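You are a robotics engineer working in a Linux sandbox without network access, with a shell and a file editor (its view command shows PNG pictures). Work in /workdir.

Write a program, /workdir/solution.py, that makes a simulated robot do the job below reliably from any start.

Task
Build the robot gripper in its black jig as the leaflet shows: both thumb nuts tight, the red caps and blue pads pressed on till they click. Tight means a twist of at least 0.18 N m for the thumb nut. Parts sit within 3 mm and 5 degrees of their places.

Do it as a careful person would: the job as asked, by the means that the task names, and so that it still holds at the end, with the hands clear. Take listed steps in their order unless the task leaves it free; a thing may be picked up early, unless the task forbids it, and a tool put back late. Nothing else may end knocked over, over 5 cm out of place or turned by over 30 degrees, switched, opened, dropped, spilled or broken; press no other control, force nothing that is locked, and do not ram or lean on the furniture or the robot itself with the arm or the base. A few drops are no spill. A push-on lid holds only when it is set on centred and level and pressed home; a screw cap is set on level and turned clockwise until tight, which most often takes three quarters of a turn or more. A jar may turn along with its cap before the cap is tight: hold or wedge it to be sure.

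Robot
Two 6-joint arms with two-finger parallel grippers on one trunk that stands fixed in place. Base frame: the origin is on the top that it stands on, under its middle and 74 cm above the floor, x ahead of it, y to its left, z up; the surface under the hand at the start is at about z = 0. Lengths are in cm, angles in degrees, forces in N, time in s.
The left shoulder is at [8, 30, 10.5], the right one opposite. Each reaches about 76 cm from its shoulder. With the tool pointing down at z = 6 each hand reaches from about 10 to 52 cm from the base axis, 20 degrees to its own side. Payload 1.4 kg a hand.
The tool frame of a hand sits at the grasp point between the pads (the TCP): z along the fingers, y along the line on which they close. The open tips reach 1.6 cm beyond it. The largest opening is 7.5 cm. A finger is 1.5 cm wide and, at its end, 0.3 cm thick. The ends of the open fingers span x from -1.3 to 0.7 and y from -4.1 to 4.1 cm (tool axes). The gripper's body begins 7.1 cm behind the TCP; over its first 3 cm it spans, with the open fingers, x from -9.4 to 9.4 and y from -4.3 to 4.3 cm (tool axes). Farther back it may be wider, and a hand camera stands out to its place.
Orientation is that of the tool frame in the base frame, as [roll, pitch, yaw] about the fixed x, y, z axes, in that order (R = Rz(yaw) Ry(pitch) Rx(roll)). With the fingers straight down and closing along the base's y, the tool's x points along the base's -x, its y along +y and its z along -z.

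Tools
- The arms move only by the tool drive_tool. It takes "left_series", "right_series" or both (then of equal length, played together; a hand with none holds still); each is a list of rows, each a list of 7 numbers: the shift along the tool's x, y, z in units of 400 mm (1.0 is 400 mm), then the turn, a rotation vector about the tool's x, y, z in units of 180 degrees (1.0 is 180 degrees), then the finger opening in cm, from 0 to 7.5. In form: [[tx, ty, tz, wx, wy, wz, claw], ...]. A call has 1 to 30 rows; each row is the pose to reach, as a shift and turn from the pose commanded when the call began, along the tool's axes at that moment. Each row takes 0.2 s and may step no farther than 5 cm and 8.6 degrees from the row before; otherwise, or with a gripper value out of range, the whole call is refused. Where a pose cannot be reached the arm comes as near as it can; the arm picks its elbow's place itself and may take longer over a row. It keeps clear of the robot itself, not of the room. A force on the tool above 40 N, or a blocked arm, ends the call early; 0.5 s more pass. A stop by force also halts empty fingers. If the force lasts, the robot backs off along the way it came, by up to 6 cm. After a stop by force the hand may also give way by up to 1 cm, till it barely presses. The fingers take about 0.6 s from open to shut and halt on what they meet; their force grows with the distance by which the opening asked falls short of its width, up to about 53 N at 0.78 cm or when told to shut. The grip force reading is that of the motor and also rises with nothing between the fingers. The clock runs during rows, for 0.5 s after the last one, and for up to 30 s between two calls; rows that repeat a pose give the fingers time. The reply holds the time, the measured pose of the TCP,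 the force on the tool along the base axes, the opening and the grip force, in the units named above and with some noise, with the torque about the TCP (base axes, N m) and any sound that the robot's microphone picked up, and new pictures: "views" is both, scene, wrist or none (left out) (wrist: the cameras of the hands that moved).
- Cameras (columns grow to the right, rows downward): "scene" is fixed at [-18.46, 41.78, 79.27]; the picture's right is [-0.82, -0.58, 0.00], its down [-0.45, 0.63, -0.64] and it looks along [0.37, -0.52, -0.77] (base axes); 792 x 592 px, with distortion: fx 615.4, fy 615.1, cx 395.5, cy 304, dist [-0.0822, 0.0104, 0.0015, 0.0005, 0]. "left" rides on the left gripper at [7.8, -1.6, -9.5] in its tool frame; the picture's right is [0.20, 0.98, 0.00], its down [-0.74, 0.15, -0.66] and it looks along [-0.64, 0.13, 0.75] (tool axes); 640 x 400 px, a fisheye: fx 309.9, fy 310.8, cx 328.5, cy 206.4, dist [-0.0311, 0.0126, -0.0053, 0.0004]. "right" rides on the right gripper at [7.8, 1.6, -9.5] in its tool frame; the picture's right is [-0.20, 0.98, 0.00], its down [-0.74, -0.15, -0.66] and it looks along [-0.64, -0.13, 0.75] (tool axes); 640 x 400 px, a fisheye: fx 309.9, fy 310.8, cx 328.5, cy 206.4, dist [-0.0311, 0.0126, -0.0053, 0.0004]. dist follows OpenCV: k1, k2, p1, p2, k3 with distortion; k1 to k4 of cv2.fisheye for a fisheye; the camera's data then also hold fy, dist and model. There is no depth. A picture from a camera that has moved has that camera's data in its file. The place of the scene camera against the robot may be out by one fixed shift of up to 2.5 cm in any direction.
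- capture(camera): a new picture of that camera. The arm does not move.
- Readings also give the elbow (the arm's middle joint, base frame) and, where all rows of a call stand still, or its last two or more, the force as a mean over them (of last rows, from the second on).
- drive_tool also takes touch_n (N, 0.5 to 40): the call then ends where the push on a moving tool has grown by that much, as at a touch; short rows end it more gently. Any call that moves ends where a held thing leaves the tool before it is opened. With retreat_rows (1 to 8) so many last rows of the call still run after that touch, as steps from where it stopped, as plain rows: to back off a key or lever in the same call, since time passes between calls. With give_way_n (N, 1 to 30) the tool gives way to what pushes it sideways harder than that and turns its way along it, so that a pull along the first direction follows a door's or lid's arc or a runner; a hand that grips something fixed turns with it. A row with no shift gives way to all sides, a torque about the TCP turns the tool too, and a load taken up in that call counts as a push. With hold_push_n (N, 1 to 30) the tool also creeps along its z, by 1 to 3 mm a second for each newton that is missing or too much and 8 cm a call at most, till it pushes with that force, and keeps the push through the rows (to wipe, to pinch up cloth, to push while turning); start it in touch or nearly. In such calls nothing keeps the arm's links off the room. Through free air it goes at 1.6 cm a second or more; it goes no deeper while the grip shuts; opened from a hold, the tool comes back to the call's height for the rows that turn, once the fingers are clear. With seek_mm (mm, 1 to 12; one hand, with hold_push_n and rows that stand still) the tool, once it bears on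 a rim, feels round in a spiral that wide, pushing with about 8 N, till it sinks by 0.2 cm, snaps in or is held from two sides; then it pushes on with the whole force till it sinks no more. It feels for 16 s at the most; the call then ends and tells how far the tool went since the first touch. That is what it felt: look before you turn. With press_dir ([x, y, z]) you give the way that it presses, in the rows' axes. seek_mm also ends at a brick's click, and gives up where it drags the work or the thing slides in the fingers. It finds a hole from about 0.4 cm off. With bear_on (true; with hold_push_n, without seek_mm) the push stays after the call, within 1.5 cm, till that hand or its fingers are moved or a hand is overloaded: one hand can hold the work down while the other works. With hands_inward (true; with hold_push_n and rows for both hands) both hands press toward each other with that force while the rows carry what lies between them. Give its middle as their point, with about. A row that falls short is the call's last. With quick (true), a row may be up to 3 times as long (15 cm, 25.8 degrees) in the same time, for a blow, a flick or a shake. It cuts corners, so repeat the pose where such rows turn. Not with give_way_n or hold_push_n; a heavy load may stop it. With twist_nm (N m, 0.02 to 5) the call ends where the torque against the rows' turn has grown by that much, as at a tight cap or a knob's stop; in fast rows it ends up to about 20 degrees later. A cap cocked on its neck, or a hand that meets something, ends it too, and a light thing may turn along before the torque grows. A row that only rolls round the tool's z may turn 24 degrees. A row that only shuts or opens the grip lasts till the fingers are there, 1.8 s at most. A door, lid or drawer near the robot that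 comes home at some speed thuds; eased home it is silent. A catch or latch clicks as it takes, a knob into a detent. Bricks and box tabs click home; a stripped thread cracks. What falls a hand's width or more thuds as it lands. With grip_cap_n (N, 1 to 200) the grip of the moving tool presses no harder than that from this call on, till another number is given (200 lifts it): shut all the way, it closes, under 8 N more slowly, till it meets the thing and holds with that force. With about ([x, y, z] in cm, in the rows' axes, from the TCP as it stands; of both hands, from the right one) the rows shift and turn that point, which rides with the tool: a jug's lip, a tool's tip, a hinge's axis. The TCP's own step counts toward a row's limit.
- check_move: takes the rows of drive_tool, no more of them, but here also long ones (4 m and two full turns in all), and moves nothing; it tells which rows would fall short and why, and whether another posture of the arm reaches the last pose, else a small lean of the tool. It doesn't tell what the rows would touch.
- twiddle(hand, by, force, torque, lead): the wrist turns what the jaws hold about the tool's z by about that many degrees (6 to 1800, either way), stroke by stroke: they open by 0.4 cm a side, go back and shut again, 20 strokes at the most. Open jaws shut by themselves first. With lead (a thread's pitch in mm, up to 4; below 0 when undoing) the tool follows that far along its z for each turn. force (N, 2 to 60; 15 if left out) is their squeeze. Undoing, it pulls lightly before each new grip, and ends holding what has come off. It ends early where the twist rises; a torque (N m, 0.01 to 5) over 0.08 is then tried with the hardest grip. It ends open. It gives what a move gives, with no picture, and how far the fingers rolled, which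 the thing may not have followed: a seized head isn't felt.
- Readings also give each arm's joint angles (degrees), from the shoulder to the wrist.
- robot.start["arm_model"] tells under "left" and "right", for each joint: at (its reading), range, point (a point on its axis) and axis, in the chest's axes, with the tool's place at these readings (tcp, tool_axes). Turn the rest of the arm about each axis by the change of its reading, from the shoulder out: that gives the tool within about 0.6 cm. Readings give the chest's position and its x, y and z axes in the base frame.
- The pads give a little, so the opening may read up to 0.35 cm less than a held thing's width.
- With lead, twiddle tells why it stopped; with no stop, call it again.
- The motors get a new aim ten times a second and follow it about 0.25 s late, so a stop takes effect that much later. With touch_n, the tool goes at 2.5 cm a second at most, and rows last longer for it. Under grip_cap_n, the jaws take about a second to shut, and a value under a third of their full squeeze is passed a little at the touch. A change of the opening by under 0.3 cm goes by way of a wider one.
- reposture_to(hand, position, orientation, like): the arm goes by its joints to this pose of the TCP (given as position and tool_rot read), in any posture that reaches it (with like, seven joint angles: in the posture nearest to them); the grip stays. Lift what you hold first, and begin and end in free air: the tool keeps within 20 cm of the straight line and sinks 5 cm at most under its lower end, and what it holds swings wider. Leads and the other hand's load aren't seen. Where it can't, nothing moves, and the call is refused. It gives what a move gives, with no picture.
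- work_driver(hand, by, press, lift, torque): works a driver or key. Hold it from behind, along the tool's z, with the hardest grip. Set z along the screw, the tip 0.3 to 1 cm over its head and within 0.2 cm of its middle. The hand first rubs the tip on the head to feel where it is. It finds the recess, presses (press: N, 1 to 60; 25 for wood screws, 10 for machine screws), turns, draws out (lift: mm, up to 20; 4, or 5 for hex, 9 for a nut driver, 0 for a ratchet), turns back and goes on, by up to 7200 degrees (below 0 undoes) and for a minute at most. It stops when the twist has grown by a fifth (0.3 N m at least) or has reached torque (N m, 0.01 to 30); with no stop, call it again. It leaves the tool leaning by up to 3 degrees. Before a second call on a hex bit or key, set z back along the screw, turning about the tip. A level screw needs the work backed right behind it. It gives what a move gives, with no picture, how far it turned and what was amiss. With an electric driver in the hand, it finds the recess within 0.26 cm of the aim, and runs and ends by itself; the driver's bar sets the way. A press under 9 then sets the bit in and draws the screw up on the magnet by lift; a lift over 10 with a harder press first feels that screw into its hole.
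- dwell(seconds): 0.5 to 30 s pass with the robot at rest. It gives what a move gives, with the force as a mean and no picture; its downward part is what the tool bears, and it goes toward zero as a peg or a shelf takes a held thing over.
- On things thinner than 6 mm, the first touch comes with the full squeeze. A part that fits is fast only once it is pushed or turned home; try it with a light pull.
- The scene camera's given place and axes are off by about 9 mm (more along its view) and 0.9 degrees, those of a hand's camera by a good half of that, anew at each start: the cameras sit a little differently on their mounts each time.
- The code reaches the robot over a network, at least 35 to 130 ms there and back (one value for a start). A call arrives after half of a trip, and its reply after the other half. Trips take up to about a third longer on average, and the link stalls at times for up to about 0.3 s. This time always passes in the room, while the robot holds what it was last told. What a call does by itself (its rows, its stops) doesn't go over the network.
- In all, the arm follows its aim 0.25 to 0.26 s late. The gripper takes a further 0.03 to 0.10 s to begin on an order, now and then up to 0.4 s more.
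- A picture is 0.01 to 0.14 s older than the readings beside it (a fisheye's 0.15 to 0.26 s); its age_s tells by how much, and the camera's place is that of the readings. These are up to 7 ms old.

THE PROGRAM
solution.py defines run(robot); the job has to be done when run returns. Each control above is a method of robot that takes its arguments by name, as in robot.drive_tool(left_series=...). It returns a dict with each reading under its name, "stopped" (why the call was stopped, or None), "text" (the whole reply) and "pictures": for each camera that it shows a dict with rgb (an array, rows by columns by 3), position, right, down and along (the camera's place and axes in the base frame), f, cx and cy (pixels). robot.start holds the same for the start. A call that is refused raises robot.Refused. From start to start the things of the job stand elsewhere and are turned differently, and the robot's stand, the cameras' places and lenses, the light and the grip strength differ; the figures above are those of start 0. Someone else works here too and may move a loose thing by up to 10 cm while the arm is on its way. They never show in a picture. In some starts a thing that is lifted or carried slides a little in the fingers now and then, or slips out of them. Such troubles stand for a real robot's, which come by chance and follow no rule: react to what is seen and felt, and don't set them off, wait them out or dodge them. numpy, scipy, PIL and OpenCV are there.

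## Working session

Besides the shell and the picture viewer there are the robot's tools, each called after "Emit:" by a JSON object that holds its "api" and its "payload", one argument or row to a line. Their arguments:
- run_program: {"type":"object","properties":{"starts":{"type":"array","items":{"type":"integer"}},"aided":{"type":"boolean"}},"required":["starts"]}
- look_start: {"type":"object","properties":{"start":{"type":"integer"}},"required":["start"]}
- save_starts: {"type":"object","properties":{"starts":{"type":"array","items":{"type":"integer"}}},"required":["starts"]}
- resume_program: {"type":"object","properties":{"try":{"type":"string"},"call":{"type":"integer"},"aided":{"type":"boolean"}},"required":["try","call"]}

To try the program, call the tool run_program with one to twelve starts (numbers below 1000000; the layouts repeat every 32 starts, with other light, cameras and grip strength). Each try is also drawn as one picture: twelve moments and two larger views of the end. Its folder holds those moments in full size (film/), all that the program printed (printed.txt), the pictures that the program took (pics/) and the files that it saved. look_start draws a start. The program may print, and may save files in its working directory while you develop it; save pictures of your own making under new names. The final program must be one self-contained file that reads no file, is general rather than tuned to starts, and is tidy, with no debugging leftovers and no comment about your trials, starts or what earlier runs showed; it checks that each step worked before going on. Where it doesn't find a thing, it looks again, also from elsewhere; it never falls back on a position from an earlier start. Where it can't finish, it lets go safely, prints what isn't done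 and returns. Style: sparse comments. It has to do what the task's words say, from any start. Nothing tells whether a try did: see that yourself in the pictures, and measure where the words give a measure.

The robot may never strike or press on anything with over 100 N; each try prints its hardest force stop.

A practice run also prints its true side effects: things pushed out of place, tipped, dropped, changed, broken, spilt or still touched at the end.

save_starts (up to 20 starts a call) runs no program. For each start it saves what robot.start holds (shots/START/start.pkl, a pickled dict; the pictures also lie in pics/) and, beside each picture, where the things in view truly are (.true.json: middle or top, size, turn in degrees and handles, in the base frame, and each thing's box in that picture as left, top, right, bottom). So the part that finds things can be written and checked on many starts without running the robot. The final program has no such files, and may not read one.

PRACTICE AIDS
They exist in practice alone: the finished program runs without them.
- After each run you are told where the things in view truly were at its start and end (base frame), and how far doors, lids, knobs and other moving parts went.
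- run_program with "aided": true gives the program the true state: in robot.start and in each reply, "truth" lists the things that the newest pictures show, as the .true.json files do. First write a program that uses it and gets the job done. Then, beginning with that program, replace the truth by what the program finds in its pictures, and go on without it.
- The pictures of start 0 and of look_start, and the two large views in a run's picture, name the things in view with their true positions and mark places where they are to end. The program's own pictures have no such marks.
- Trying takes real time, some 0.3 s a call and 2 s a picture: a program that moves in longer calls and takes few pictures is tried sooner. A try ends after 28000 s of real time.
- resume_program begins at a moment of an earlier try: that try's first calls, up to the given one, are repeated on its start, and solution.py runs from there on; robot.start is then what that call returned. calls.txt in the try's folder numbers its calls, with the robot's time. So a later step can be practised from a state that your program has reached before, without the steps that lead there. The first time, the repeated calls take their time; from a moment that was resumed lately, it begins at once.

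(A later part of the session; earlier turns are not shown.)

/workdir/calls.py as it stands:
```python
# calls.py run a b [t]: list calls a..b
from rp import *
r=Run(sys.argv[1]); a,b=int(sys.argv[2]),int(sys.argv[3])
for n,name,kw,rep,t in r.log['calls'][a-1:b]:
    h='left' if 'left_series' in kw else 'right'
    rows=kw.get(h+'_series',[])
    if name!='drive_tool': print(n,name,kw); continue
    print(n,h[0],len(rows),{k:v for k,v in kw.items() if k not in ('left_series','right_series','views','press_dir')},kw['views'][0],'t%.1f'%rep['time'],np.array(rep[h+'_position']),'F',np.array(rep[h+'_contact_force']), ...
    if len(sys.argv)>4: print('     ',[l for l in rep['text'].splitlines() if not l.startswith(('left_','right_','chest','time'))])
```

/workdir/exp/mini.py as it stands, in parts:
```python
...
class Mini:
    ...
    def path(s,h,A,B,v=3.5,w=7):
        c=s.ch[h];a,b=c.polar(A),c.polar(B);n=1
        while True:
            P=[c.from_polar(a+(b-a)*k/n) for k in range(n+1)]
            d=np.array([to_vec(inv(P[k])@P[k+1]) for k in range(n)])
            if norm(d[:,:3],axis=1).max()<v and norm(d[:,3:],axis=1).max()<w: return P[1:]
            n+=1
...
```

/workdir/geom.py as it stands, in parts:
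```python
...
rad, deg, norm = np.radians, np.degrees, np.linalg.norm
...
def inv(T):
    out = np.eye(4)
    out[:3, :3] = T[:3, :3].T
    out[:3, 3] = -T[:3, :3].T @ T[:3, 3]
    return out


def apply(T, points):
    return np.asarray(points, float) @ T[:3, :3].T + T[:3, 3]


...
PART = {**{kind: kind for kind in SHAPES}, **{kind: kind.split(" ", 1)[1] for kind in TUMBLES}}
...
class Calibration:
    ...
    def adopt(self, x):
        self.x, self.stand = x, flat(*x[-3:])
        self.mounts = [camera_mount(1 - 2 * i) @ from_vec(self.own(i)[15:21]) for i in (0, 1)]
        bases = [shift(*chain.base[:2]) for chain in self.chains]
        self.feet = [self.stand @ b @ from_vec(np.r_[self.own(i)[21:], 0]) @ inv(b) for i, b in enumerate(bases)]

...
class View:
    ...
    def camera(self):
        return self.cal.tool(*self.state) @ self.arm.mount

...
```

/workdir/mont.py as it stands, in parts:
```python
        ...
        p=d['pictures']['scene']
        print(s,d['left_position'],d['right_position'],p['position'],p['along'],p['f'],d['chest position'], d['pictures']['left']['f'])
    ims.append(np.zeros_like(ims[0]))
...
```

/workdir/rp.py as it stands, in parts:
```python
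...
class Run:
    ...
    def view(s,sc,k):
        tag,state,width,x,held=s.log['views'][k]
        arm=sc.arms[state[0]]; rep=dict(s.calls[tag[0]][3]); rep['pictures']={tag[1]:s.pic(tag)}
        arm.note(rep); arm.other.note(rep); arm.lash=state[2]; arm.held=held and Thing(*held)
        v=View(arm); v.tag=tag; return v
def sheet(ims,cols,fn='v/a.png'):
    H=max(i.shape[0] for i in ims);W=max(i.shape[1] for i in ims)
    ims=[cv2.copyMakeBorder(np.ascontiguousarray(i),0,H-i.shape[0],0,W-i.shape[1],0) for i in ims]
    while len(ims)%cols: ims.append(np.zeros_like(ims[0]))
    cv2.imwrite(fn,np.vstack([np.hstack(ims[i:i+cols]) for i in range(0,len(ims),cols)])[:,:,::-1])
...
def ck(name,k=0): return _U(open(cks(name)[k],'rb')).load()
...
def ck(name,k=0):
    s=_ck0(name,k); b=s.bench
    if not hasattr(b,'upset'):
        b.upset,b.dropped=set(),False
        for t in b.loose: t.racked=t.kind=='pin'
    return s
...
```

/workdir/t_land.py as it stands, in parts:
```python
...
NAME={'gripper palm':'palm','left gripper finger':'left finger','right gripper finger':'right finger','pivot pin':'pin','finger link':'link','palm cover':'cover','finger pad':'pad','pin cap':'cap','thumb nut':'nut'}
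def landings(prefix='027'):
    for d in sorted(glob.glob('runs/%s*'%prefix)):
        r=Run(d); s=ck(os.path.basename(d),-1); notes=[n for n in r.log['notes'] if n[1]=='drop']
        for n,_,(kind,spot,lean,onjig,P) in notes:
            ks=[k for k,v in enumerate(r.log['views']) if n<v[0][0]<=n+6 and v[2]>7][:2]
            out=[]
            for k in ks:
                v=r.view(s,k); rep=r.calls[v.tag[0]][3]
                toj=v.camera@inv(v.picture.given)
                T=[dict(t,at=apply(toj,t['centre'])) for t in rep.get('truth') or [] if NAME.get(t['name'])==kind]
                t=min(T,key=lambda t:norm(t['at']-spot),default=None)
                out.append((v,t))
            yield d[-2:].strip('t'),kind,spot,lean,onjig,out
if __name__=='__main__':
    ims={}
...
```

Emit:
{"api": "run_program", "payload": {
  "starts": [0,1,4,6],
  "aided": true
}}

```text
start 0: the program ran to its end; ended at 420 s after 70 calls; force stops 0; side effects: none; picture: runs/028_start0/film.png
truly, at the start (base frame, cm): gripper palm middle [9.4, 13.1, 2.1], turned 44.0 degrees; left gripper finger middle [26.4, 23.7, 1.7], turned 3.0 degrees; right gripper finger middle [39.2, 14.1, 1.7], turned 82.0 degrees; pivot pin middle [32.9, -21.0, 2.1], turned -89.0 degrees; finger link middle [41.7, -19.3, 0.5], turned -41.0 degrees; pivot pin middle [32.9, -24.6, 2.1], turned -89.0 degrees; finger link middle [48.0, -30.5, 0.5], turned 68.0 degrees; pivot pin middle [33.0, -28.2, 2.1], turned -89.0 degrees; finger link middle [12.6, -20.8, 0.5], turned -104.0 degrees; pivot pin middle [33.0, -31.8, 2.1], turned -89.0 degrees; finger link middle [20.8, -35.2, 0.5], turned -111.0 degrees; palm cover middle [26.6, 5.0, 0.4], turned 176.0 degrees; finger pad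 middle [24.0, -51.0, 1.0], turned -54.0 degrees; pin cap middle [25.7, -43.9, 0.7], turned -43.0 degrees; pin cap middle [29.8, -38.9, 0.7], turned 17.0 degrees; thumb nut middle [29.9, 14.8, 0.8], turned 170.0 degrees
truly, at the end (base frame, cm): gripper palm middle [9.4, 13.1, 2.1], turned 44.0 degrees; left gripper finger middle [35.0, 21.3, 1.7], turned -8.0 degrees; right gripper finger middle [39.2, 14.1, 1.7], turned 82.0 degrees; pivot pin middle [32.8, -21.0, 2.1], turned -89.0 degrees; finger link middle [41.7, -19.3, 0.5], turned -41.0 degrees; pivot pin middle [32.9, -24.6, 2.1], turned -89.0 degrees; finger link middle [48.0, -30.5, 0.5], turned 68.0 degrees; pivot pin middle [32.9, -28.2, 2.1], turned -89.0 degrees; finger link middle [12.6, -20.8, 0.5], turned -104.0 degrees; pivot pin middle [20.2, 14.0, 0.4], turned -68.0 degrees; finger link middle [20.8, -35.2, 0.5], turned -111.0 degrees; palm cover middle [26.6, 5.0, 0.4], turned 176.0 degrees; thumb nut middle [14.0, 25.3, 0.8], turned 161.0 degrees; finger pad middle [24.0, -51.0, 1.0], turned -54.0 degrees; pin cap middle [25.7, -43.9, 0.7], turned -43.0 degrees; pin cap middle [29.8, -38.9, 0.7], turned 17.0 degrees
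pin:FAIL cap:FAIL pad:FAIL nut:FAIL mem 216 calls 70 cpu 233 real 544 sim 419.8

start 1: the program ran to its end; ended at 1174 s after 437 calls; force stops 0; side effects: none; picture: runs/028_start1/film.png
truly, at the start (base frame, cm): gripper palm middle [25.7, -5.0, 2.1], turned -87.0 degrees; left gripper finger middle [45.4, -1.2, 1.7], turned -137.0 degrees; right gripper finger middle [8.4, -12.9, 1.7], turned -128.0 degrees; pivot pin middle [34.4, -39.5, 2.1], turned -78.0 degrees; finger link middle [17.5, -13.2, 0.5], turned -4.0 degrees; pivot pin middle [35.1, -43.0, 2.1], turned -78.0 degrees; finger link middle [47.4, -13.7, 0.5], turned -127.0 degrees; pivot pin middle [35.9, -46.5, 2.1], turned -78.0 degrees; finger link middle [44.2, -42.1, 0.5], turned 127.0 degrees; pivot pin middle [36.7, -50.0, 2.1], turned -78.0 degrees; finger link middle [18.9, -38.1, 0.5], turned -146.0 degrees; palm cover middle [18.0, 13.7, 0.4], turned 100.0 degrees; thumb nut middle [34.2, -7.1, 0.8], turned -11.0 degrees; finger pad middle [44.7, -50.2, 1.0], turned -164.0 degrees; pin cap middle [25.4, -49.3, 0.7], turned -177.0 degrees; pin cap middle [29.7, -57.7, 0.7], turned 114.0 degrees
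truly, at the end (base frame, cm): gripper palm middle [26.0, -5.0, 2.1], turned -86.0 degrees; left gripper finger middle [45.4, -1.2, 1.7], turned -137.0 degrees; right gripper finger middle [8.4, -12.9, 1.7], turned -128.0 degrees; pivot pin middle [7.6, -40.3, 0.4], turned 80.0 degrees; finger link middle [17.5, -13.2, 0.5], turned -4.0 degrees; pivot pin middle [18.2, -0.9, 1.7], turned -148.0 degrees; finger link middle [47.4, -13.7, 0.5], turned -127.0 degrees; pivot pin middle [35.8, -46.5, 2.1], turned -77.0 degrees; finger link middle [44.2, -42.1, 0.5], turned 127.0 degrees; pivot pin middle [36.6, -50.0, 2.1], turned -77.0 degrees; finger link middle [18.9, -38.1, 0.5], turned -146.0 degrees; palm cover middle [18.0, 13.7, 0.4], turned 100.0 degrees; thumb nut middle [20.9, -46.1, 0.8], turned -31.0 degrees; finger pad middle [18.3, 5.1, 1.0], turned 80.0 degrees; pin cap middle [26.3, -10.0, 2.1], turned 124.0 degrees; pin cap middle [29.7, -57.7, 0.7], turned 114.0 degrees
pin:16 cap:167 pad:80 nut:15 pin:76 cap:FAIL mem 216 calls 437 cpu 300 real 1182 sim 1174.0

start 4: the program ran to its end; ended at 957 s after 405 calls; force stops 0; side effects: none; picture: runs/028_start4/film.png
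truly, at the start (base frame, cm): gripper palm middle [16.9, 19.1, 2.1], turned 105.0 degrees; left gripper finger middle [55.7, 33.4, 1.7], turned 131.0 degrees; right gripper finger middle [39.3, 14.9, 1.7], turned 81.0 degrees; pivot pin middle [29.1, -15.2, 2.1], turned -87.0 degrees; finger link middle [36.1, -45.0, 0.5], turned -157.0 degrees; pivot pin middle [29.3, -18.8, 2.1], turned -87.0 degrees; finger link middle [20.0, 3.8, 0.5], turned -6.0 degrees; pivot pin middle [29.5, -22.4, 2.1], turned -87.0 degrees; finger link middle [9.2, -10.1, 0.5], turned -86.0 degrees; pivot pin middle [29.7, -26.0, 2.1], turned -87.0 degrees; finger link middle [48.5, -21.3, 0.5], turned -165.0 degrees; palm cover middle [24.4, 36.4, 0.4], turned 92.0 degrees; thumb nut middle [24.3, 22.5, 0.8], turned 22.0 degrees; finger pad middle [40.8, -17.6, 1.0], turned -99.0 degrees; pin cap middle [45.8, -3.2, 0.7], turned 63.0 degrees; pin cap middle [39.7, -31.3, 0.7], turned 41.0 degrees
truly, at the end (base frame, cm): gripper palm middle [16.9, 19.1, 2.1], turned 105.0 degrees; left gripper finger middle [55.7, 33.4, 1.7], turned 131.0 degrees; right gripper finger middle [39.3, 14.9, 1.7], turned 81.0 degrees; pivot pin middle [29.1, -15.2, 2.1], turned -87.0 degrees; finger link middle [36.1, -45.0, 0.5], turned -157.0 degrees; pivot pin middle [29.2, -18.8, 2.1], turned -87.0 degrees; finger link middle [20.0, 3.9, 0.5], turned -7.0 degrees; pivot pin middle [24.1, -19.9, 1.7], turned -59.0 degrees; finger link middle [9.2, -10.1, 0.5], turned -86.0 degrees; pivot pin middle [18.1, -11.2, 1.7], turned 168.0 degrees; finger link middle [48.5, -21.3, 0.5], turned -165.0 degrees; palm cover middle [24.4, 36.4, 0.4], turned 92.0 degrees; thumb nut middle [24.3, 22.5, 0.8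], turned 22.0 degrees; finger pad middle [40.8, -17.6, 1.0], turned -99.0 degrees; pin cap middle [45.8, -3.2, 0.7], turned 63.0 degrees; pin cap middle [15.0, -23.7, 0.7], turned -48.0 degrees
pin:45 cap:116 pad:15 nut:82 pin:94 cap:20 mem 264 calls 405 cpu 210 real 975 sim 956.7

start 6: the program ran to its end; ended at 1153 s after 413 calls; force stops 0; side effects: none; picture: runs/028_start6/film.png
truly, at the start (base frame, cm): gripper palm middle [22.7, 8.6, 2.1], turned -96.0 degrees; left gripper finger middle [46.3, 3.9, 1.7], turned -162.0 degrees; right gripper finger middle [47.4, 28.7, 1.7], turned -175.0 degrees; pivot pin middle [41.8, -26.5, 2.1], turned -111.0 degrees; finger link middle [50.9, -34.0, 0.5], turned -111.0 degrees; pivot pin middle [40.5, -29.9, 2.1], turned -111.0 degrees; finger link middle [32.8, -41.9, 0.5], turned 171.0 degrees; pivot pin middle [39.2, -33.3, 2.1], turned -111.0 degrees; finger link middle [26.0, -25.8, 0.5], turned 75.0 degrees; pivot pin middle [37.9, -36.6, 2.1], turned -111.0 degrees; finger link middle [51.7, -41.7, 0.5], turned 90.0 degrees; palm cover middle [34.4, 17.8, 0.4], turned 159.0 degrees; thumb nut middle [10.5, 14.8, 0.8], turned -115.0 degrees; finger pad middle [19.5, -39.7, 1.0], turned 161.0 degrees; pin cap middle [49.3, -7.0, 0.7], turned 170.0 degrees; pin cap middle [43.1, -19.4, 0.7], turned 89.0 degrees
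truly, at the end (base frame, cm): gripper palm middle [23.4, 8.5, 2.1], turned -96.0 degrees; left gripper finger middle [46.3, 3.9, 1.7], turned -162.0 degrees; right gripper finger middle [47.4, 28.7, 1.7], turned -175.0 degrees; pivot pin middle [41.8, -26.5, 2.1], turned -111.0 degrees; finger link middle [50.9, -34.0, 0.5], turned -111.0 degrees; pivot pin middle [40.5, -29.9, 2.1], turned -111.0 degrees; finger link middle [32.8, -41.9, 0.5], turned 171.0 degrees; pivot pin middle [27.4, -28.5, 0.4], turned -7.0 degrees; finger link middle [26.1, -25.7, 0.5], turned 78.0 degrees; pivot pin middle [18.2, -3.9, 1.7], turned 124.0 degrees; finger link middle [51.7, -41.7, 0.5], turned 90.0 degrees; palm cover middle [34.4, 17.8, 0.4], turned 159.0 degrees; thumb nut middle [10.5, 14.8, 0.8], turned -115.0 degrees; finger pad middle [39.4, 29.2, 0.8], turned -83.0 degrees; pin cap middle [49.3, -7.0, 0.7], turned 170.0 degrees; pin cap middle [43.1, -19.4, 0.7], turned 89.0 degrees
pin:56 cap:136 pad:49 nut:74 pin:FAIL cap:17 mem 230 calls 413 cpu 361 real 1219 sim 1152.5
```

```bash
cd /workdir; for s in 0 1; do echo "== $s"; cut -c1-330 runs/028_start$s/dbg.txt; done
```

```text
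== 0
 @28
pin right p0 r0 s0 w0.8 [23.  5.] seen 0.67 0.77 pin 0.74 width 0.66
  DROP pin [-23.    -9.     5.34  12.19  33.02  71.15] 39
lying pin left p0 r0 s0 w0.8 [-23.  -8.] TROUBLE the lying pin is not where it was TROUBLE short
lying pin left p0 r0 s0 w0.8 [-23.  -8.] TROUBLE the lying pin is not where it was
lying pin right p-22 r-10 s33 w0.8 [ -6. -24.] TROUBLE the lying pin is not where it was TROUBLE short
lying pin left p0 r0 s0 w0.8 [-23.  -8.] TROUBLE the lying pin is not where it was
lying pin right p-15 r0 s18 w0.8 [ -4. -33.] TROUBLE the lying pin is not where it was TROUBLE short TROUBLE the lying pin cannot be reached TROUBLE short TROUBLE the lying pin cannot be reached TROUBLE short
lying pin left p0 r0 s0 w0.8 [-23.  -8.] TROUBLE the lying pin is not where it was
lying pin right p-22 r0 s33 w0.8 [ -4. -32.] TROUBLE the lying pin is not where it was GAVE UP the lying pin is not where it was @68
cap right p0 r0 s0 w1.5 [35. -3.]
   [stop out of reach] GAVE UP out of reach @70
pad right p0 r0 s0 w1.5 [42. -4.] GAVE UP no clear way for the right arm @70
nut left p0 r0 s0 w2.5 [-24.   1.] GAVE UP no clear way for the right arm @70
RESULT pin:FAIL cap:FAIL pad:FAIL nut:FAIL
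== 1
 @29
pin right p0 r0 s0 w0.8 [16.  1.] seen 0.69 0.78 pin 0.75 width 0.66
  DROP pin [ 19.   -15.     5.48 -25.58 -17.84  -5.87] 37 TROUBLE the lying pin cannot be reached TROUBLE short TROUBLE the lying pin cannot be reached TROUBLE short TROUBLE the lying pin cannot be reached TROUBLE short TROUBLE the lying pin cannot be reached @45
cap right p0 r0 s0 w1.5 [25. -8.] seen 0.75 0.84 touch 0.00 width 1.39
  DROP cap [ 16.     6.     5.11  -0.81 -44.82   7.24] 60
upturned cap right p0 r0 s0 w1.5 [19.  6.] seen 0.78 0.74 touch -0.05 width 1.39
  put down upturned cap [19. -6.] held 0.68 0.80 [ 0.08 -0.12 -6.8 ] left [-0.03 -0.09  0.2  -0.12 -0.02 -0.18]
upturned cap right p-25 r0 s0 w1.5 [19. -6.] seen 0.83 0.77 touch -0.01 width 1.39
  put down lying cap [ 28. -21.] held 0.74 0.78 [ 0.08  0.03 -0.13] left [ 0.11 -0.07 -0.25 -0.23 -0.44  0.32]
lying cap right p-25 r0 s0 w1.5 [ 28. -21.] seen 0.67 0.78 TROUBLE the lying cap lies otherwise than was thought
lying cap right p-25 r0 s0 w1.5 [ 28. -21.] seen 0.63 0.65 touch 0.07 width 1.41
  put down cap [ 28. -18.] held 0.55 0.66 [ 0.05 -0.1   7.39] left [ 0.01  0.09 -0.08  0.18 -0.24 -0.06]
cap right p0 r0 s0 w1.5 [ 28. -18.] seen 0.81 0.77 TROUBLE that is no cap but a upturned cap
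upturned cap right p-25 r0 s0 w1.5 [ 28. -18.] seen 0.83 0.78 touch 0.05 width 1.39
  put down lying cap [ 40. -18.] held 0.65 0.72 [ -0.07  -0.16 -13.72] left [ 0.17  0.03  0.04 -0.34  0.15  0.22]
lying cap right p-25 r0 s0 w1.5 [ 40. -18.] TROUBLE the lying cap is not where it was
upturned cap right p-25 r0 s0 w1.5 [ 40. -17.] seen 0.86 0.80 touch 0.07 width 1.39
  put down lying cap [ 37. -21.] held 0.77 0.80 [ 0.01 -0.01 -0.23] left [ 0.05 -0.03  0.06  0.05 -0.17  0.01]
lying cap right p-25 r0 s0 w1.5 [ 37. -21.] seen 0.55 0.66 TROUBLE the lying cap lies otherwise than was thought
lying cap right p-25 r0 s0 w1.5 [ 37. -20.] seen 0.62 0.64 TROUBLE the lying cap lies otherwise than was thought
lying cap right p0 r0 s0 w1.2 [ 37. -21.] seen 0.71 0.82 TROUBLE the lying cap lies otherwise than was thought
lying cap right p-25 r0 s0 w1.5 [ 37. -21.] seen 0.68 0.70 touch 0.15 width 1.39
  put down cap [ 43. -24.] held 0.70 0.82 [ 0.04 -0.09  5.03] left [ 0.38 -0.06 -0.56  0.   -1.66  0.08]
cap right p0 r0 s0 w1.5 [ 44. -24.] seen 0.75 0.84 touch 0.07 width 1.39
  TRUTH held [1, 0]
  put down cap [ 40. -21.] held 0.85 0.85 [-0.02 -0.01 -0.01] left [ 0.16 -0.18  0.08 -0.45  0.01  0.24] @212
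pad right p0 r0 s0 w1.5 [26. 12.] seen 0.75 0.84 touch -0.07 width 1.43
  DROP pad [-20.   -21.     5.12 -15.44  54.51 116.31] 228
lying pad right p-8 r-10 s0 w1.8 [-22. -27.] seen 0.63 0.63 touch 0.08 width 1.94
  put down lying pad [-26. -24.] held 0.69 0.77 [ 0.3  -0.33  5.64] left [ 0.01 -0.01  0.4   0.43  0.04  0.37]
lying pad right p-25 r0 s0 w3.0 [-26. -24.] seen 0.64 0.64 touch 0.05 width 2.95
  put down pad [-29. -21.] held 0.65 0.74 [ 0.16 -0.12  5.65] left [ 0.07  0.02 -0.42 -0.1  -1.34 -0.06]
pad left p0 r0 s0 w1.5 [-29. -21.] seen 0.75 0.84 touch -0.03 width 1.43
  TRUTH held [0]
  put down pad [-29. -15.] held 0.85 0.85 [-0.   -0.02  0.02] left [-0.    0.11 -0.03  0.17 -0.37  0.17] @292
nut right p0 r0 s0 w2.5 [-17.   1.] seen 0.71 0.80 touch -0.02 width 2.35
  DROP nut [ 22.   -12.     6.45 -17.52 -23.76  12.88] 306 @307
pin right p0 r0 s0 w0.8 [19.  2.] seen 0.66 0.78 pin 0.73 width 0.66
  DROP pin [13.   -6.    6.26 25.1  17.94 -3.11] 316
lying pin right p15 r0 s0 w0.8 [11.  1.] seen 0.50 0.62 touch -0.00 width 0.66
  put down lying pin [-17.   0.] held 0.80 0.82 [0.01 0.01 0.26] left [ 0.09  0.11 -0.02  0.18 -0.13  0.16]
lying pin left p45 r0 s0 w0.8 [-17.  -0.] seen 0.56 0.67 touch -0.06 width 0.66
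  put down pin [-29.  -6.] held 0.80 0.76 [-0.07 -0.02  0.11] left [ 0.09 -0.08 -0.24  0.   -1.26  0.01]
pin left p0 r0 s0 w0.8 [-29.  -6.] seen 0.53 0.63 width 0.64
  TRUTH held [90, 180, 0, 0]
  put down pin [-23. -15.] held 0.67 0.67 [-0.03 -0.02 -0.03] left [ 0.05  0.02 -0.01 -0.14 -0.03 -0.36] @383
cap right p0 r0 s0 w1.5 [ 40. -21.] seen 0.75 0.84 touch 0.02 width 1.39
  DROP cap [-14.   -12.     6.04  30.44 -15.17  47.6 ] 400
upturned cap right p-25 r0 s0 w1.5 [-14.  -8.] TROUBLE the upturned cap is not where it was
lying cap right p0 r0 s0 w1.2 [-14.  -7.] TROUBLE the lying cap is not where it was
lying cap right p15 r0 s0 w1.2 [30. 14.] seen 0.70 0.81 TROUBLE the lying cap lies otherwise than was thought
lying cap right p15 r0 s0 w1.5 [30. 14.] seen 0.76 0.84 TROUBLE that is no lying cap but a cap TROUBLE short
upturned cap left p-25 r0 s0 w1.5 [-14.  -6.] TROUBLE the upturned cap is not where it was
upturned cap right p-25 r0 s0 w1.5 [-14.  -8.] seen 0.60 0.62 TROUBLE that is no upturned cap but a lying cap
lying cap left p-25 r0 s0 w1.5 [-14.  -7.] seen 0.66 0.68 touch 1.38 TROUBLE a fingertip landed on something
lying cap right p0 r0 s0 w1.2 [-14.  -7.] seen 0.52 0.64 TROUBLE the lying cap lies otherwise than was thought
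lying cap right p-25 r0 s0 w1.5 [-15.  -7.] seen 0.61 0.63 TROUBLE the lying cap lies otherwise than was thought
lying cap right p-25 r0 s0 w1.5 [-14.  -7.] seen 0.60 0.62 TROUBLE the lying cap lies otherwise than was thought
lying cap right p0 r0 s0 w1.2 [-14.  -7.] seen 0.54 0.66 TROUBLE the lying cap lies otherwise than was thought
lying cap right p0 r0 s0 w1.5 [-15.  -7.] TROUBLE the lying cap is not where it was TROUBLE short GAVE UP short @436
RESULT pin:16 cap:167 pad:80 nut:15 pin:76 cap:FAIL
```

```bash
cd /workdir && for s in 4 6; do echo "== $s"; cut -c1-260 runs/028_start$s/dbg.txt; done
```

```text
== 4
 @32
pin right p0 r0 s0 w0.8 [22. -4.] seen 0.65 0.76 pin 0.73 width 0.67
  DROP pin [   7.    -15.      5.51   38.9    51.49 -159.37] 42
lying pin right p45 r0 s0 w0.8 [  4. -13.] seen 0.59 0.73 touch -0.02 width 0.67
  put down pin [  7. -15.] held 0.80 0.81 [-0.07 -0.02  0.19] left [ 0.03 -0.03 -0.16 -0.35 -1.59 -0.06]
pin right p0 r0 s0 w0.8 [  7. -15.] seen 0.60 0.70 width 0.64
  TRUTH held [0, 0, 0, 0]
  put down pin [  7. -15.] held 0.56 0.57 [-0.09 -0.04 -0.18] left [-0.01 -0.1  -0.05 -0.18  0.27  0.09] @77
cap right p0 r0 s0 w1.5 [27.  7.] seen 0.74 0.83 touch 0.02 width 1.38
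  DROP cap [   4.    -15.      5.8    -1.39   37.49 -105.99] 95
lying cap right p0 r0 s0 w1.2 [ -0. -17.] seen 0.72 0.74 touch -0.03 width 1.28
  put down lying cap [ -2. -18.] held 0.84 0.83 [-0.08 -0.03  0.02] left [ 0.04 -0.06 -0.02 -0.08 -0.06  0.25]
lying cap right p-25 r0 s0 w1.5 [ -2. -18.] seen 0.67 0.69 touch 0.01 width 1.41
  put down cap [ -2. -15.] held 0.57 0.62 [-0.01 -0.   -0.34] left [ 0.17  0.09 -0.8   0.01 -2.08  0.18]
cap left p0 r0 s0 w1.5 [ -3. -15.] seen 0.81 0.77 TROUBLE that is no cap but a upturned cap
upturned cap left p-25 r0 s0 w1.5 [ -2. -15.] seen 0.82 0.76 touch 0.09 width 1.38
  put down lying cap [-14.  -6.] held 0.64 0.68 [ 0.02  0.01 -0.26] left [ 0.07  0.15 -0.15  0.13 -0.27 -0.13]
lying cap left p-25 r0 s0 w1.5 [-14.  -6.] seen 0.62 0.74 touch 0.11 width 1.41
  put down cap [-17.  -3.] held 0.61 0.73 [-0.09 -0.02  6.09] left [ 0.35 -0.34 -0.33 -0.24 -1.55  1.07]
cap left p0 r0 s0 w1.5 [-17.  -3.] seen 0.76 0.84 touch 0.01 width 1.38
  TRUTH held [0, 1]
  put down cap [-14.  -3.] held 0.85 0.85 [-0.02 -0.01  0.01] left [-0.07 -0.04 -0.07  0.02 -0.11  0.09] @193
pad right p0 r0 s0 w1.5 [ 13. -15.] seen 0.76 0.84 touch -0.05 width 1.41
  DROP pad [ 25.     3.     5.8   29.34  27.12 -76.16] 207 @208
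nut left p0 r0 s0 w2.5 [-31.   2.] seen 0.66 0.74 touch 0.04 width 2.40
  DROP nut [-17.    -9.     7.42 -10.25 -53.99  88.79] 224
upturned nut left p-35 r0 s0 w2.5 [-21.  -2.] seen 0.79 0.70 touch 0.19 width 2.40
  put down lying nut [-23.   3.] held 0.68 0.69 [-0.05  0.01  0.04] left [ 0.01 -0.01 -0.09 -0.11 -0.1  -0.01]
lying nut left p-25 r0 s0 w2.5 [-23.   3.] seen 0.64 0.75 touch 0.10 width 2.40
  put down nut [-29.   3.] held 0.67 0.67 [-0.04 -0.02  0.33] left [ 0.42 -0.01 -0.82 -0.06 -1.6  -0.02]
nut left p0 r0 s0 w2.5 [-29.   4.] seen 0.78 0.79 touch 0.03 width 2.37
  TRUTH held [0]
  put down nut [-32.   0.] held 0.75 0.78 [ 0.04 -0.   -0.39] left [ 0.1  -0.07  0.05  0.21  0.08  0.23] @290
pin right p0 r0 s0 w0.8 [18. -4.] seen 0.64 0.77 pin 0.75 width 0.67
  DROP pin [ 10.   -18.     6.09   9.47  26.24  84.33] 302
lying pin left p0 r-20 s0 w0.8 [-9. -1.] TROUBLE the lying pin is not where it was
lying pin right p0 r0 s33 w0.8 [ 20. -14.] TROUBLE the lying pin is not where it was
lying pin right p0 r0 s0 w0.8 [ 19. -15.] TROUBLE the lying pin is not where it was
lying pin left p0 r0 s-33 w0.8 [  8. -11.] TROUBLE the lying pin is not where it was TROUBLE short
lying pin right p8 r0 s0 w0.8 [ 19. -14.] TROUBLE the lying pin is not where it was TROUBLE short
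lying pin right p0 r0 s0 w0.8 [ 19. -14.] seen 0.52 0.60 touch -0.06 width 0.67
  put down lying pin [ 13. -12.] held 0.67 0.66 [ 0.03  0.01 -0.06] left [-0.04 -0.05 -0.03 -0.21 -0.17  0.17]
lying pin left p45 r0 s0 w0.8 [ 13. -12.] TROUBLE the lying pin is not where it was TROUBLE short
lying pin left p45 r0 s0 w0.8 [ 13. -12.] TROUBLE the lying pin is not where it was TROUBLE short
lying pin right p45 r0 s0 w0.8 [ 13. -12.] seen 0.55 0.66 touch -0.07 width 0.67
  put down pin [16. -9.] held 0.80 0.75 [-0.1  -0.03  0.06] left [ 0.1  -0.04 -0.36 -0.04 -1.65 -0.43]
pin right p0 r0 s0 w0.8 [16. -9.] seen 0.52 0.62 width 0.64
  TRUTH held [0, 0, 1, 0]
  put down pin [16. -9.] held 0.42 0.42 [-0.08 -0.02 -0.11] left [-0.03  0.11 -0.03  0.13  0.04 -0.38] @384
cap left p0 r0 s0 w1.5 [-14.  -3.] seen 0.75 0.83 touch 0.01 width 1.38
  DROP cap [ 13.   -18.     7.17 -13.19 -38.44  19.75] 402 @404
RESULT pin:45 cap:116 pad:15 nut:82 pin:94 cap:20
== 6
 @25
pin right p0 r0 s0 w0.8 [28.  5.] seen 0.68 0.78 pin 0.76 width 0.67
  DROP pin [ 13.    -6.     5.19 -19.74  22.48   6.08] 37
lying pin left p45 r0 s0 w0.8 [20.  1.] TROUBLE the lying pin is not where it was TROUBLE short
lying pin left p45 r0 s0 w0.8 [17.  4.] seen 0.53 0.63 touch -0.15 width 0.67
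  put down pin [ -2. -15.] held 0.76 0.77 [-0.02  0.    0.12] left [ 0.37 -0.01 -0.17 -0.69 -1.22 -0.1 ]
pin right p0 r0 s0 w0.8 [ -2. -15.] seen 0.52 0.62 width 0.67
  TRUTH held [0, 0, 0, 0]
  put down pin [ -5. -15.] held 0.32 0.40 [ 0.05  0.05 -2.99] left [-0.03  0.03 -0.01  0.07  0.19 -0.13] @81
cap right p0 r0 s0 w1.5 [32.  8.] seen 0.75 0.83 touch -0.05 width 1.37
  DROP cap [-17.    -3.     6.66  30.74 -21.61 148.05] 97
upturned cap left p-25 r0 s0 w1.5 [-21.   5.] seen 0.84 0.80 touch 0.02 width 1.37
  put down lying cap [-35.   6.] held 0.62 0.75 [ -0.04  -0.07 -13.75] left [ 0.16  0.11 -0.02  0.16 -0.01 -0.14]
lying cap left p-25 r0 s0 w1.5 [-35.   6.] TROUBLE the lying cap is not where it was
upturned cap left p-25 r0 s0 w1.5 [-34.   6.] seen 0.86 0.81 touch 0.01 width 1.37
  put down lying cap [-35.   0.] held 0.71 0.76 [ 0.05  0.02 -0.1 ] left [ 0.07 -0.18 -0.23 -0.05 -0.77  0.27]
lying cap left p-25 r0 s0 w1.5 [-35.  -0.] seen 0.64 0.76 TROUBLE the lying cap lies otherwise than was thought
lying cap left p-25 r0 s0 w1.5 [-35.  -0.] seen 0.66 0.68 touch -0.00 width 1.41
  put down cap [-32.   3.] held 0.52 0.66 [ 0.07 -0.05  7.01] left [ 0.02 -0.15 -0.25 -0.47 -0.57 -0.17]
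cap left p0 r0 s0 w1.5 [-32.   3.] seen 0.82 0.79 TROUBLE that is no cap but a upturned cap
upturned cap left p-25 r0 s0 w1.5 [-32.   3.] seen 0.85 0.80 touch 0.01 width 1.37
  put down lying cap [-35.   0.] held 0.68 0.73 [ 0.03  0.01 -0.1 ] left [-0.02  0.03 -0.1   0.31 -0.29  0.05]
lying cap left p-25 r0 s0 w1.5 [-35.   0.] seen 0.72 0.74 touch 0.02 width 1.37
  put down cap [-41.   3.] held 0.73 0.78 [ 0.03 -0.02  0.67] left [ 0.13  0.08 -0.33  0.   -1.41 -0.12]
cap left p0 r0 s0 w1.5 [-41.   3.] seen 0.75 0.83 touch -0.02 width 1.37
  TRUTH held [0, 0]
  put down cap [-41.   0.] held 0.85 0.85 [ 0.    0.01 -0.01] left [ 0.16 -0.1   0.02 -0.06  0.03  0.11] @217
pad right p0 r0 s0 w1.5 [ 31. -14.] seen 0.75 0.84 touch -0.01 width 1.41
  DROP pad [-20.     9.     5.05   9.37 -45.51 137.32] 230
upturned pad left p-25 r0 s0 w3.0 [-19.  14.] seen 0.87 0.82 touch 0.02 width 2.92
  put down lying pad [-38.   6.] held 0.80 0.80 [ 0.02  0.02 -0.03] left [ 0.02  0.13  0.05 -0.12 -0.32 -0.07]
lying pad left p-25 r0 s0 w3.0 [-38.   6.] TROUBLE the lying pad is not where it was TROUBLE short
lying pad left p-25 r0 s0 w3.0 [-38.   6.] TROUBLE the lying pad is not where it was TROUBLE short
lying pad left p-25 r0 s0 w3.0 [-38.   6.] TROUBLE the lying pad is not where it was TROUBLE short
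lying pad left p0 r0 s0 w1.8 [-38.   6.] seen 0.71 0.71 TROUBLE the lying pad lies otherwise than was thought
lying pad left p-25 r0 s0 w3.0 [-38.   6.] TROUBLE the lying pad is not where it was TROUBLE short @266
nut left p0 r0 s0 w2.5 [-12.   1.] seen 0.70 0.79 touch -0.01 width 2.41
  DROP nut [-23.    -3.     7.06  38.72  25.7  -13.29] 282
lying nut left p0 r0 s0 w1.5 [-11.  -6.] seen 0.85 0.82 touch 0.13 width 1.44
  put down lying nut [-20.  -3.] held 0.80 0.80 [0.16 0.09 0.01] left [-0.03 -0.06  0.1   0.04 -0.04  0.15]
lying nut left p45 r0 s0 w2.5 [-20.  -3.] seen 0.75 0.79 touch 0.00 width 2.37
  put down nut [-17.  -3.] held 0.61 0.71 [0.01 0.22 6.88] left [-0.1   0.14 -0.    0.23 -0.2  -0.25]
nut left p0 r0 s0 w2.5 [-17.  -3.] seen 0.77 0.79 touch -0.02 width 2.41
  TRUTH held [0]
  put down nut [-17.  -3.] held 0.75 0.77 [ 0.03  0.02 -0.28] left [-0.14  0.19 -0.02  0.28 -0.02 -0.21] @340
pin right p0 r0 s0 w0.8 [24.  6.] seen 0.57 0.75 pin 0.76 width 0.67
  DROP pin [ 28.    -6.     6.24  -3.85 -40.13   4.81] 352
lying pin left p45 r0 s0 w0.8 [ 10. -17.] TROUBLE the lying pin is not where it was
lying pin right p0 r0 s0 w0.8 [20. -5.] TROUBLE the lying pin is not where it was
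lying pin right p30 r28 s0 w0.8 [-15.  14.] TROUBLE the lying pin is not where it was TROUBLE short
lying pin left p0 r0 s0 w0.8 [-18. -12.] seen 0.55 0.64 perched [-18.21 -12.22   2.36   0.05   0.41  -6.87] width 0.74
   [stop stopped in row 3 (left hand): the held thing left the tool; the commanded pose is now the measured one]
   [LOST [-19.26 -11.95   0.  ] 6.296816801367207 0.0 ] TROUBLE the pin slipped out of the hand
lying pin left p8 r0 s0 w0.8 [-12.  11.] TROUBLE the lying pin is not where it was
lying pin right p8 r-10 s0 w0.8 [-22. -12.] TROUBLE the lying pin is not where it was
lying pin right p0 r0 s0 w0.8 [-7.  1.] TROUBLE the lying pin is not where it was TROUBLE the lying pin cannot be reached TROUBLE short
lying pin right p-8 r0 s0 w0.8 [-12.  11.] TROUBLE the lying pin is not where it was
lying pin right p0 r0 s0 w0.8 [3. 3.] TROUBLE the lying pin is not where it was
lying pin left p45 r0 s0 w0.8 [ -7. -17.] seen 0.66 0.77 TROUBLE that is no lying pin but a pin
lying pin left p0 r0 s0 w0.8 [-20.  16.] TROUBLE the lying pin is not where it was GAVE UP the lying pin is not where it was @395
cap left p0 r0 s0 w1.5 [-41.  -0.] seen 0.75 0.84 touch 0.02 width 1.41
  DROP cap [-26.   -12.     5.17  28.28   4.83  73.66] 411 @412
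RESULT pin:56 cap:136 pad:49 nut:74 pin:FAIL cap:17
```

```bash
cd /workdir && cat > t_s28.py <<'EOF'
from t_land import *
# hover views of tumbled small things: crop round the truth, draw the best logged fits
def hovers(prefix,parts):
  for d in sorted(glob.glob('runs/%s*'%prefix)):
    r=Run(d); s=ck(os.path.basename(d),-1)
    for k,(tag,state,width,x,held) in enumerate(r.log['views']):
        if width>5 or held: continue
        v=r.view(s,k); s.cal.adopt(x); rep=r.calls[tag[0]][3]; toj=v.camera@inv(v.picture.given)
        tool=s.cal.tool(*state); aim=tool[:3,3]+tool[:3,2]*(tool[2,3]-.6)/-tool[2,2]
        T=[dict(t,at=apply(toj,t['centre'])) for t in rep.get('truth') or [] if NAME.get(t['name']) in parts and t.get('tilt',0)>45]
        T=[t for t in T if norm((t['at']-aim)[:2])<5]
        if T: yield d[-2:].strip('t'),k,r,s,v,T[0],aim
if __name__=='__main__':
  ims=[]
  for st,k,r,s,v,t,aim in hovers('028',sys.argv[1].split(',')):
    b=np.array(t['box']);c=(b[:2]+b[2:])/2
    im=cv2.resize(cv2.getRectSubPix(np.ascontiguousarray(v.picture.rgb),(100,100),tuple(map(float,c))),(200,200),interpolation=cv2.INTER_CUBIC)
    F=[f for f in r.log['fits'] if f[0]==v.tag and PART.get(f[1])==NAME[t['name']] and norm(f[5].astype(float).mean(0)-c)<30]
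    txt=''
    if F:
        f=max(F,key=lambda f:f[3]); txt='%s %.2f'%(f[1][:3],f[3])
        for u in f[5][::2].astype(float): cv2.circle(im,tuple(int(x) for x in (u-c)*2+100),1,(0,255,0),-1)
    cv2.putText(im,'%s/%d t%d %s'%(st,v.tag[0],t['tilt'],txt),(2,12),0,.42,(255,255,0),1); ims.append(im)
  sheet(ims,9)
EOF
python t_s28.py pin,pad; python calls.py 028_start0 2>/dev/null | tail -6 | cut -c1-250
```

```text
Traceback (most recent call last):
  File "/workdir/t_s28.py", line 16, in <module>
    b=np.array(t['box']);c=(b[:2]+b[2:])/2
               ~^^^^^^^
KeyError: 'box'
```

View /workdir/v/a.png

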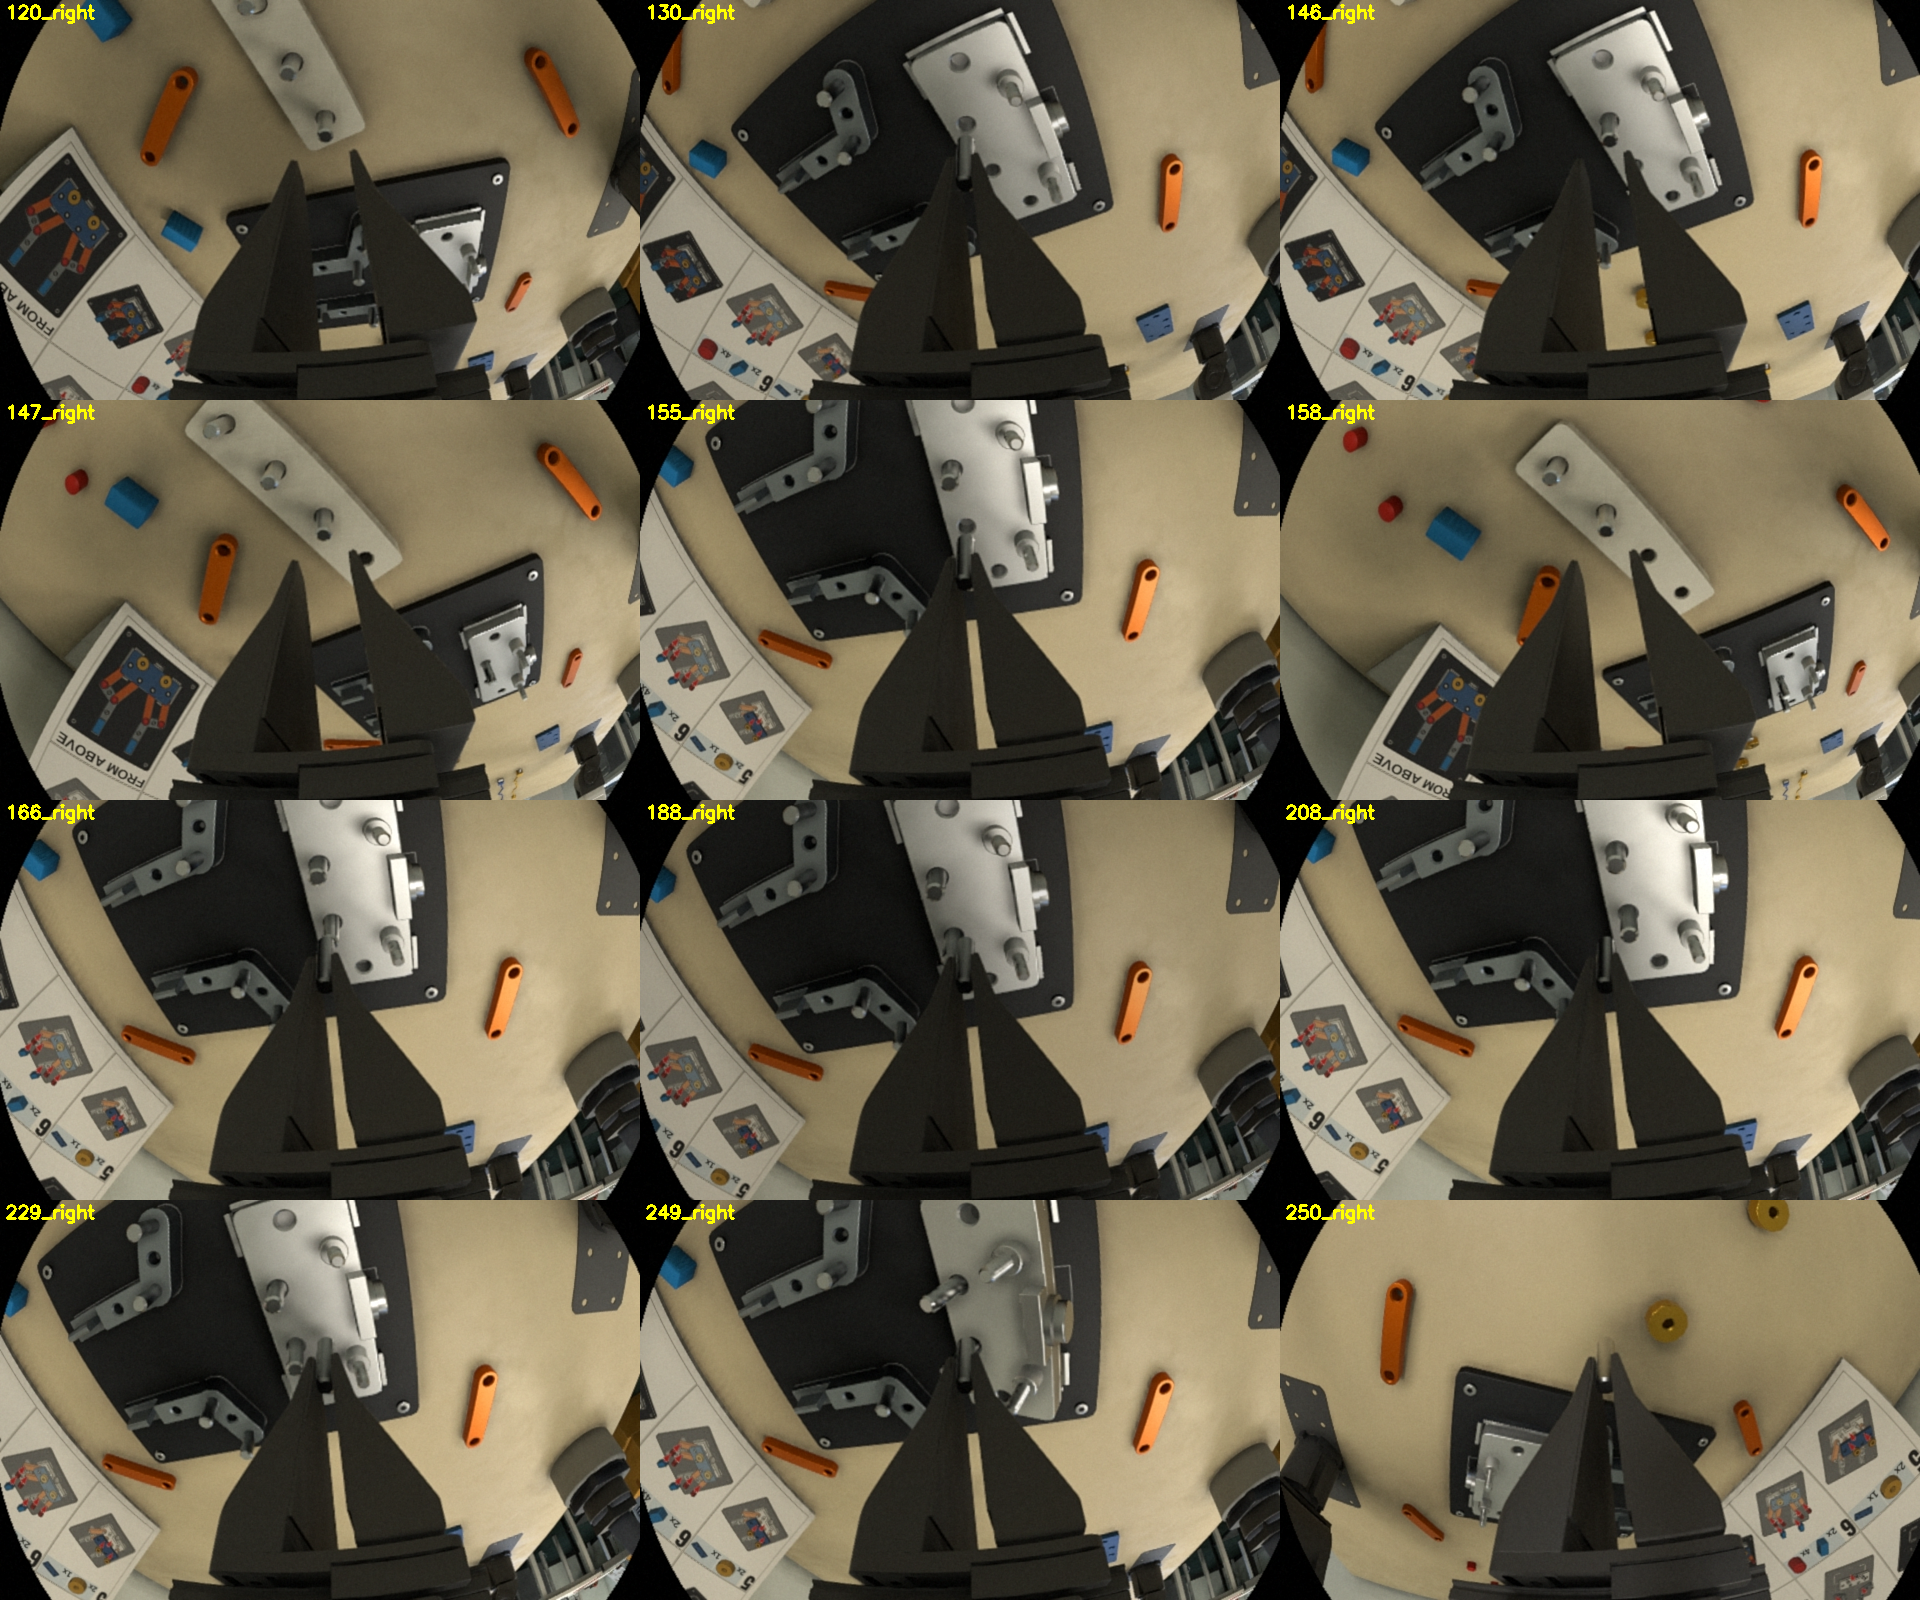

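```bash
cd /workdir && sed -i "s|b=np.array(t\['box'\]);c=(b\[:2\]+b\[2:\])/2|c=v.picture.lens.project(apply(inv(v.camera),aim)[None])[0]; c=(np.array(t['box'][:2])+t['box'][2:])/2 if 'box' in t else c|" t_s28.py && python t_s28.py pin,pad && python - <<'EOF'
from rp import *
r=Run('028_start0')
for c in r.log['calls'][-4:]:
    print(c[0],c[1],{k:(len(v) if 'series' in k else v) for k,v in c[2].items()},c[3]['right_position'],c[3]['right_joint angles'],c[3]['left_joint angles'],c[3]['text'][:700].replace('\n',' | '))
EOF
```

```text
67 drive_tool {'right_series': 30, 'views': 'none'} [-15.13, -21.79, 36.6] [162.6, -25.2, 0.0, 76.2, 76.1, 99.3, 15.7] [-14.5, 4.0, 0.0, 82.6, 79.3, 90.2, 0.0] time: 406.9 | left_position: [34.57, 37.48, 19.9] | left_tool_rot: [179.8, 14.0, -165.5] | left_contact_force: [-1.1, 0.4, -0.5] | left_torque: [0.02, -0.02, -0.02] | left_grip_width: 2.07 | left_finger_force: 0.1 | left_joint angles: [-14.5, 4.0, 0.0, 82.6, 79.3, 90.2, 0.0] | left_elbow: [9.71, 31.0, 36.8] | right_position: [-15.13, -21.79, 36.6] | right_tool_rot: [168.5, 52.6, -43.4] | right_contact_force: [-0.2, 1.0, 0.6] | right_torque: [-0.09, 0.0, 0.01] | right_grip_width: 3.78 | right_finger_force: 0.0 | right_joint angles: [162.6, -25.2, 0.0, 76.2, 76.1, 99.3, 15.7] | right_elbow: [14.8, -32.82, 34.4] | right joints allow a turn about the tool's z of: [110.0, -30.0] | chest position: [-0.01, -0.0, 10.5] | chest axes: [[1
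68 drive_tool {'right_series': 17, 'views': 'wrist'} [-7.18, -6.19, 5.65] [134.8, 17.4, 0.0, 105.9, 69.2, 103.9, -53.3] [-14.5, 4.0, 0.0, 82.5, 79.4, 90.2, 0.0] time: 410.8 | left_position: [34.58, 37.48, 19.91] | left_tool_rot: [179.8, 14.1, -165.5] | left_contact_force: [-0.8, -0.7, -1.4] | left_mean force: [-1.36, -0.77, -0.83] | left_torque: [0.05, 0.0, 0.0] | left_grip_width: 2.07 | left_finger_force: 0.0 | left_joint angles: [-14.5, 4.0, 0.0, 82.5, 79.4, 90.2, 0.0] | left_elbow: [9.71, 31.0, 36.8] | right_position: [-7.18, -6.19, 5.65] | right_tool_rot: [178.0, -18.5, 9.9] | right_contact_force: [0.0, -0.8, 0.3] | right_mean force: [-0.62, -0.27, 1.09] | right_torque: [-0.01, -0.01, -0.04] | right_grip_width: 3.78 | right_finger_force: 0.0 | right_joint angles: [134.8, 17.4, 0.0, 105.9, 69.2, 103.9, -53.3] | right_elbow: [-0.99, -22.99, 35.69] | right joints allow a turn about the
69 drive_tool {'right_series': 30, 'views': 'none'} [10.26, -18.05, 45.57] [70.6, -49.2, 0.0, 79.2, 65.5, 85.0, -20.2] [-14.5, 4.1, 0.0, 82.5, 79.4, 90.2, 0.0] time: 418.9 | left_position: [34.59, 37.49, 19.92] | left_tool_rot: [179.8, 14.1, -165.4] | left_contact_force: [-0.4, 0.3, -1.4] | left_torque: [0.05, -0.01, -0.01] | left_grip_width: 2.07 | left_finger_force: 0.0 | left_joint angles: [-14.5, 4.1, 0.0, 82.5, 79.4, 90.2, 0.0] | left_elbow: [9.71, 31.0, 36.8] | right_position: [10.26, -18.05, 45.57] | right_tool_rot: [-105.9, 69.6, -29.3] | right_contact_force: [2.0, -0.2, -2.5] | right_torque: [0.03, -0.04, -0.09] | right_grip_width: 2.77 | right_finger_force: 0.1 | right_joint angles: [70.6, -49.2, 0.0, 79.2, 65.5, 85.0, -20.2] | right_elbow: [-0.01, -46.98, 27.81] | right joints allow a turn about the tool's z of: [130.0, -90.0] | chest position: [-0.01, -0.0, 10.5] | chest ax
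70 drive_tool {'right_series': 30, 'views': 'none'} [12.17, -16.22, 43.58] [53.5, -46.3, 0.0, 81.7, 65.5, 74.1, -17.8] [-14.5, 4.1, 0.0, 82.5, 79.4, 90.2, 0.0] time: 419.8 | left_position: [34.59, 37.49, 19.92] | left_tool_rot: [179.8, 14.1, -165.4] | left_contact_force: [-0.5, -0.9, -1.1] | left_torque: [0.02, -0.01, 0.02] | left_grip_width: 2.07 | left_finger_force: 0.0 | left_joint angles: [-14.5, 4.1, 0.0, 82.5, 79.4, 90.2, 0.0] | left_elbow: [9.71, 31.0, 36.8] | right_position: [12.17, -16.22, 43.58] | right_tool_rot: [-126.0, 72.0, -55.0] | right_contact_force: [-0.9, 0.8, -0.9] | right_torque: [-0.01, -0.04, 0.07] | right_grip_width: 2.77 | right_finger_force: 0.0 | right_joint angles: [53.5, -46.3, 0.0, 81.7, 65.5, 74.1, -17.8] | right_elbow: [-4.19, -43.7, 28.71] | right hand out of reach, approached as far as the arm can: row 2 (row 2: the arm can't take that pose from th
```

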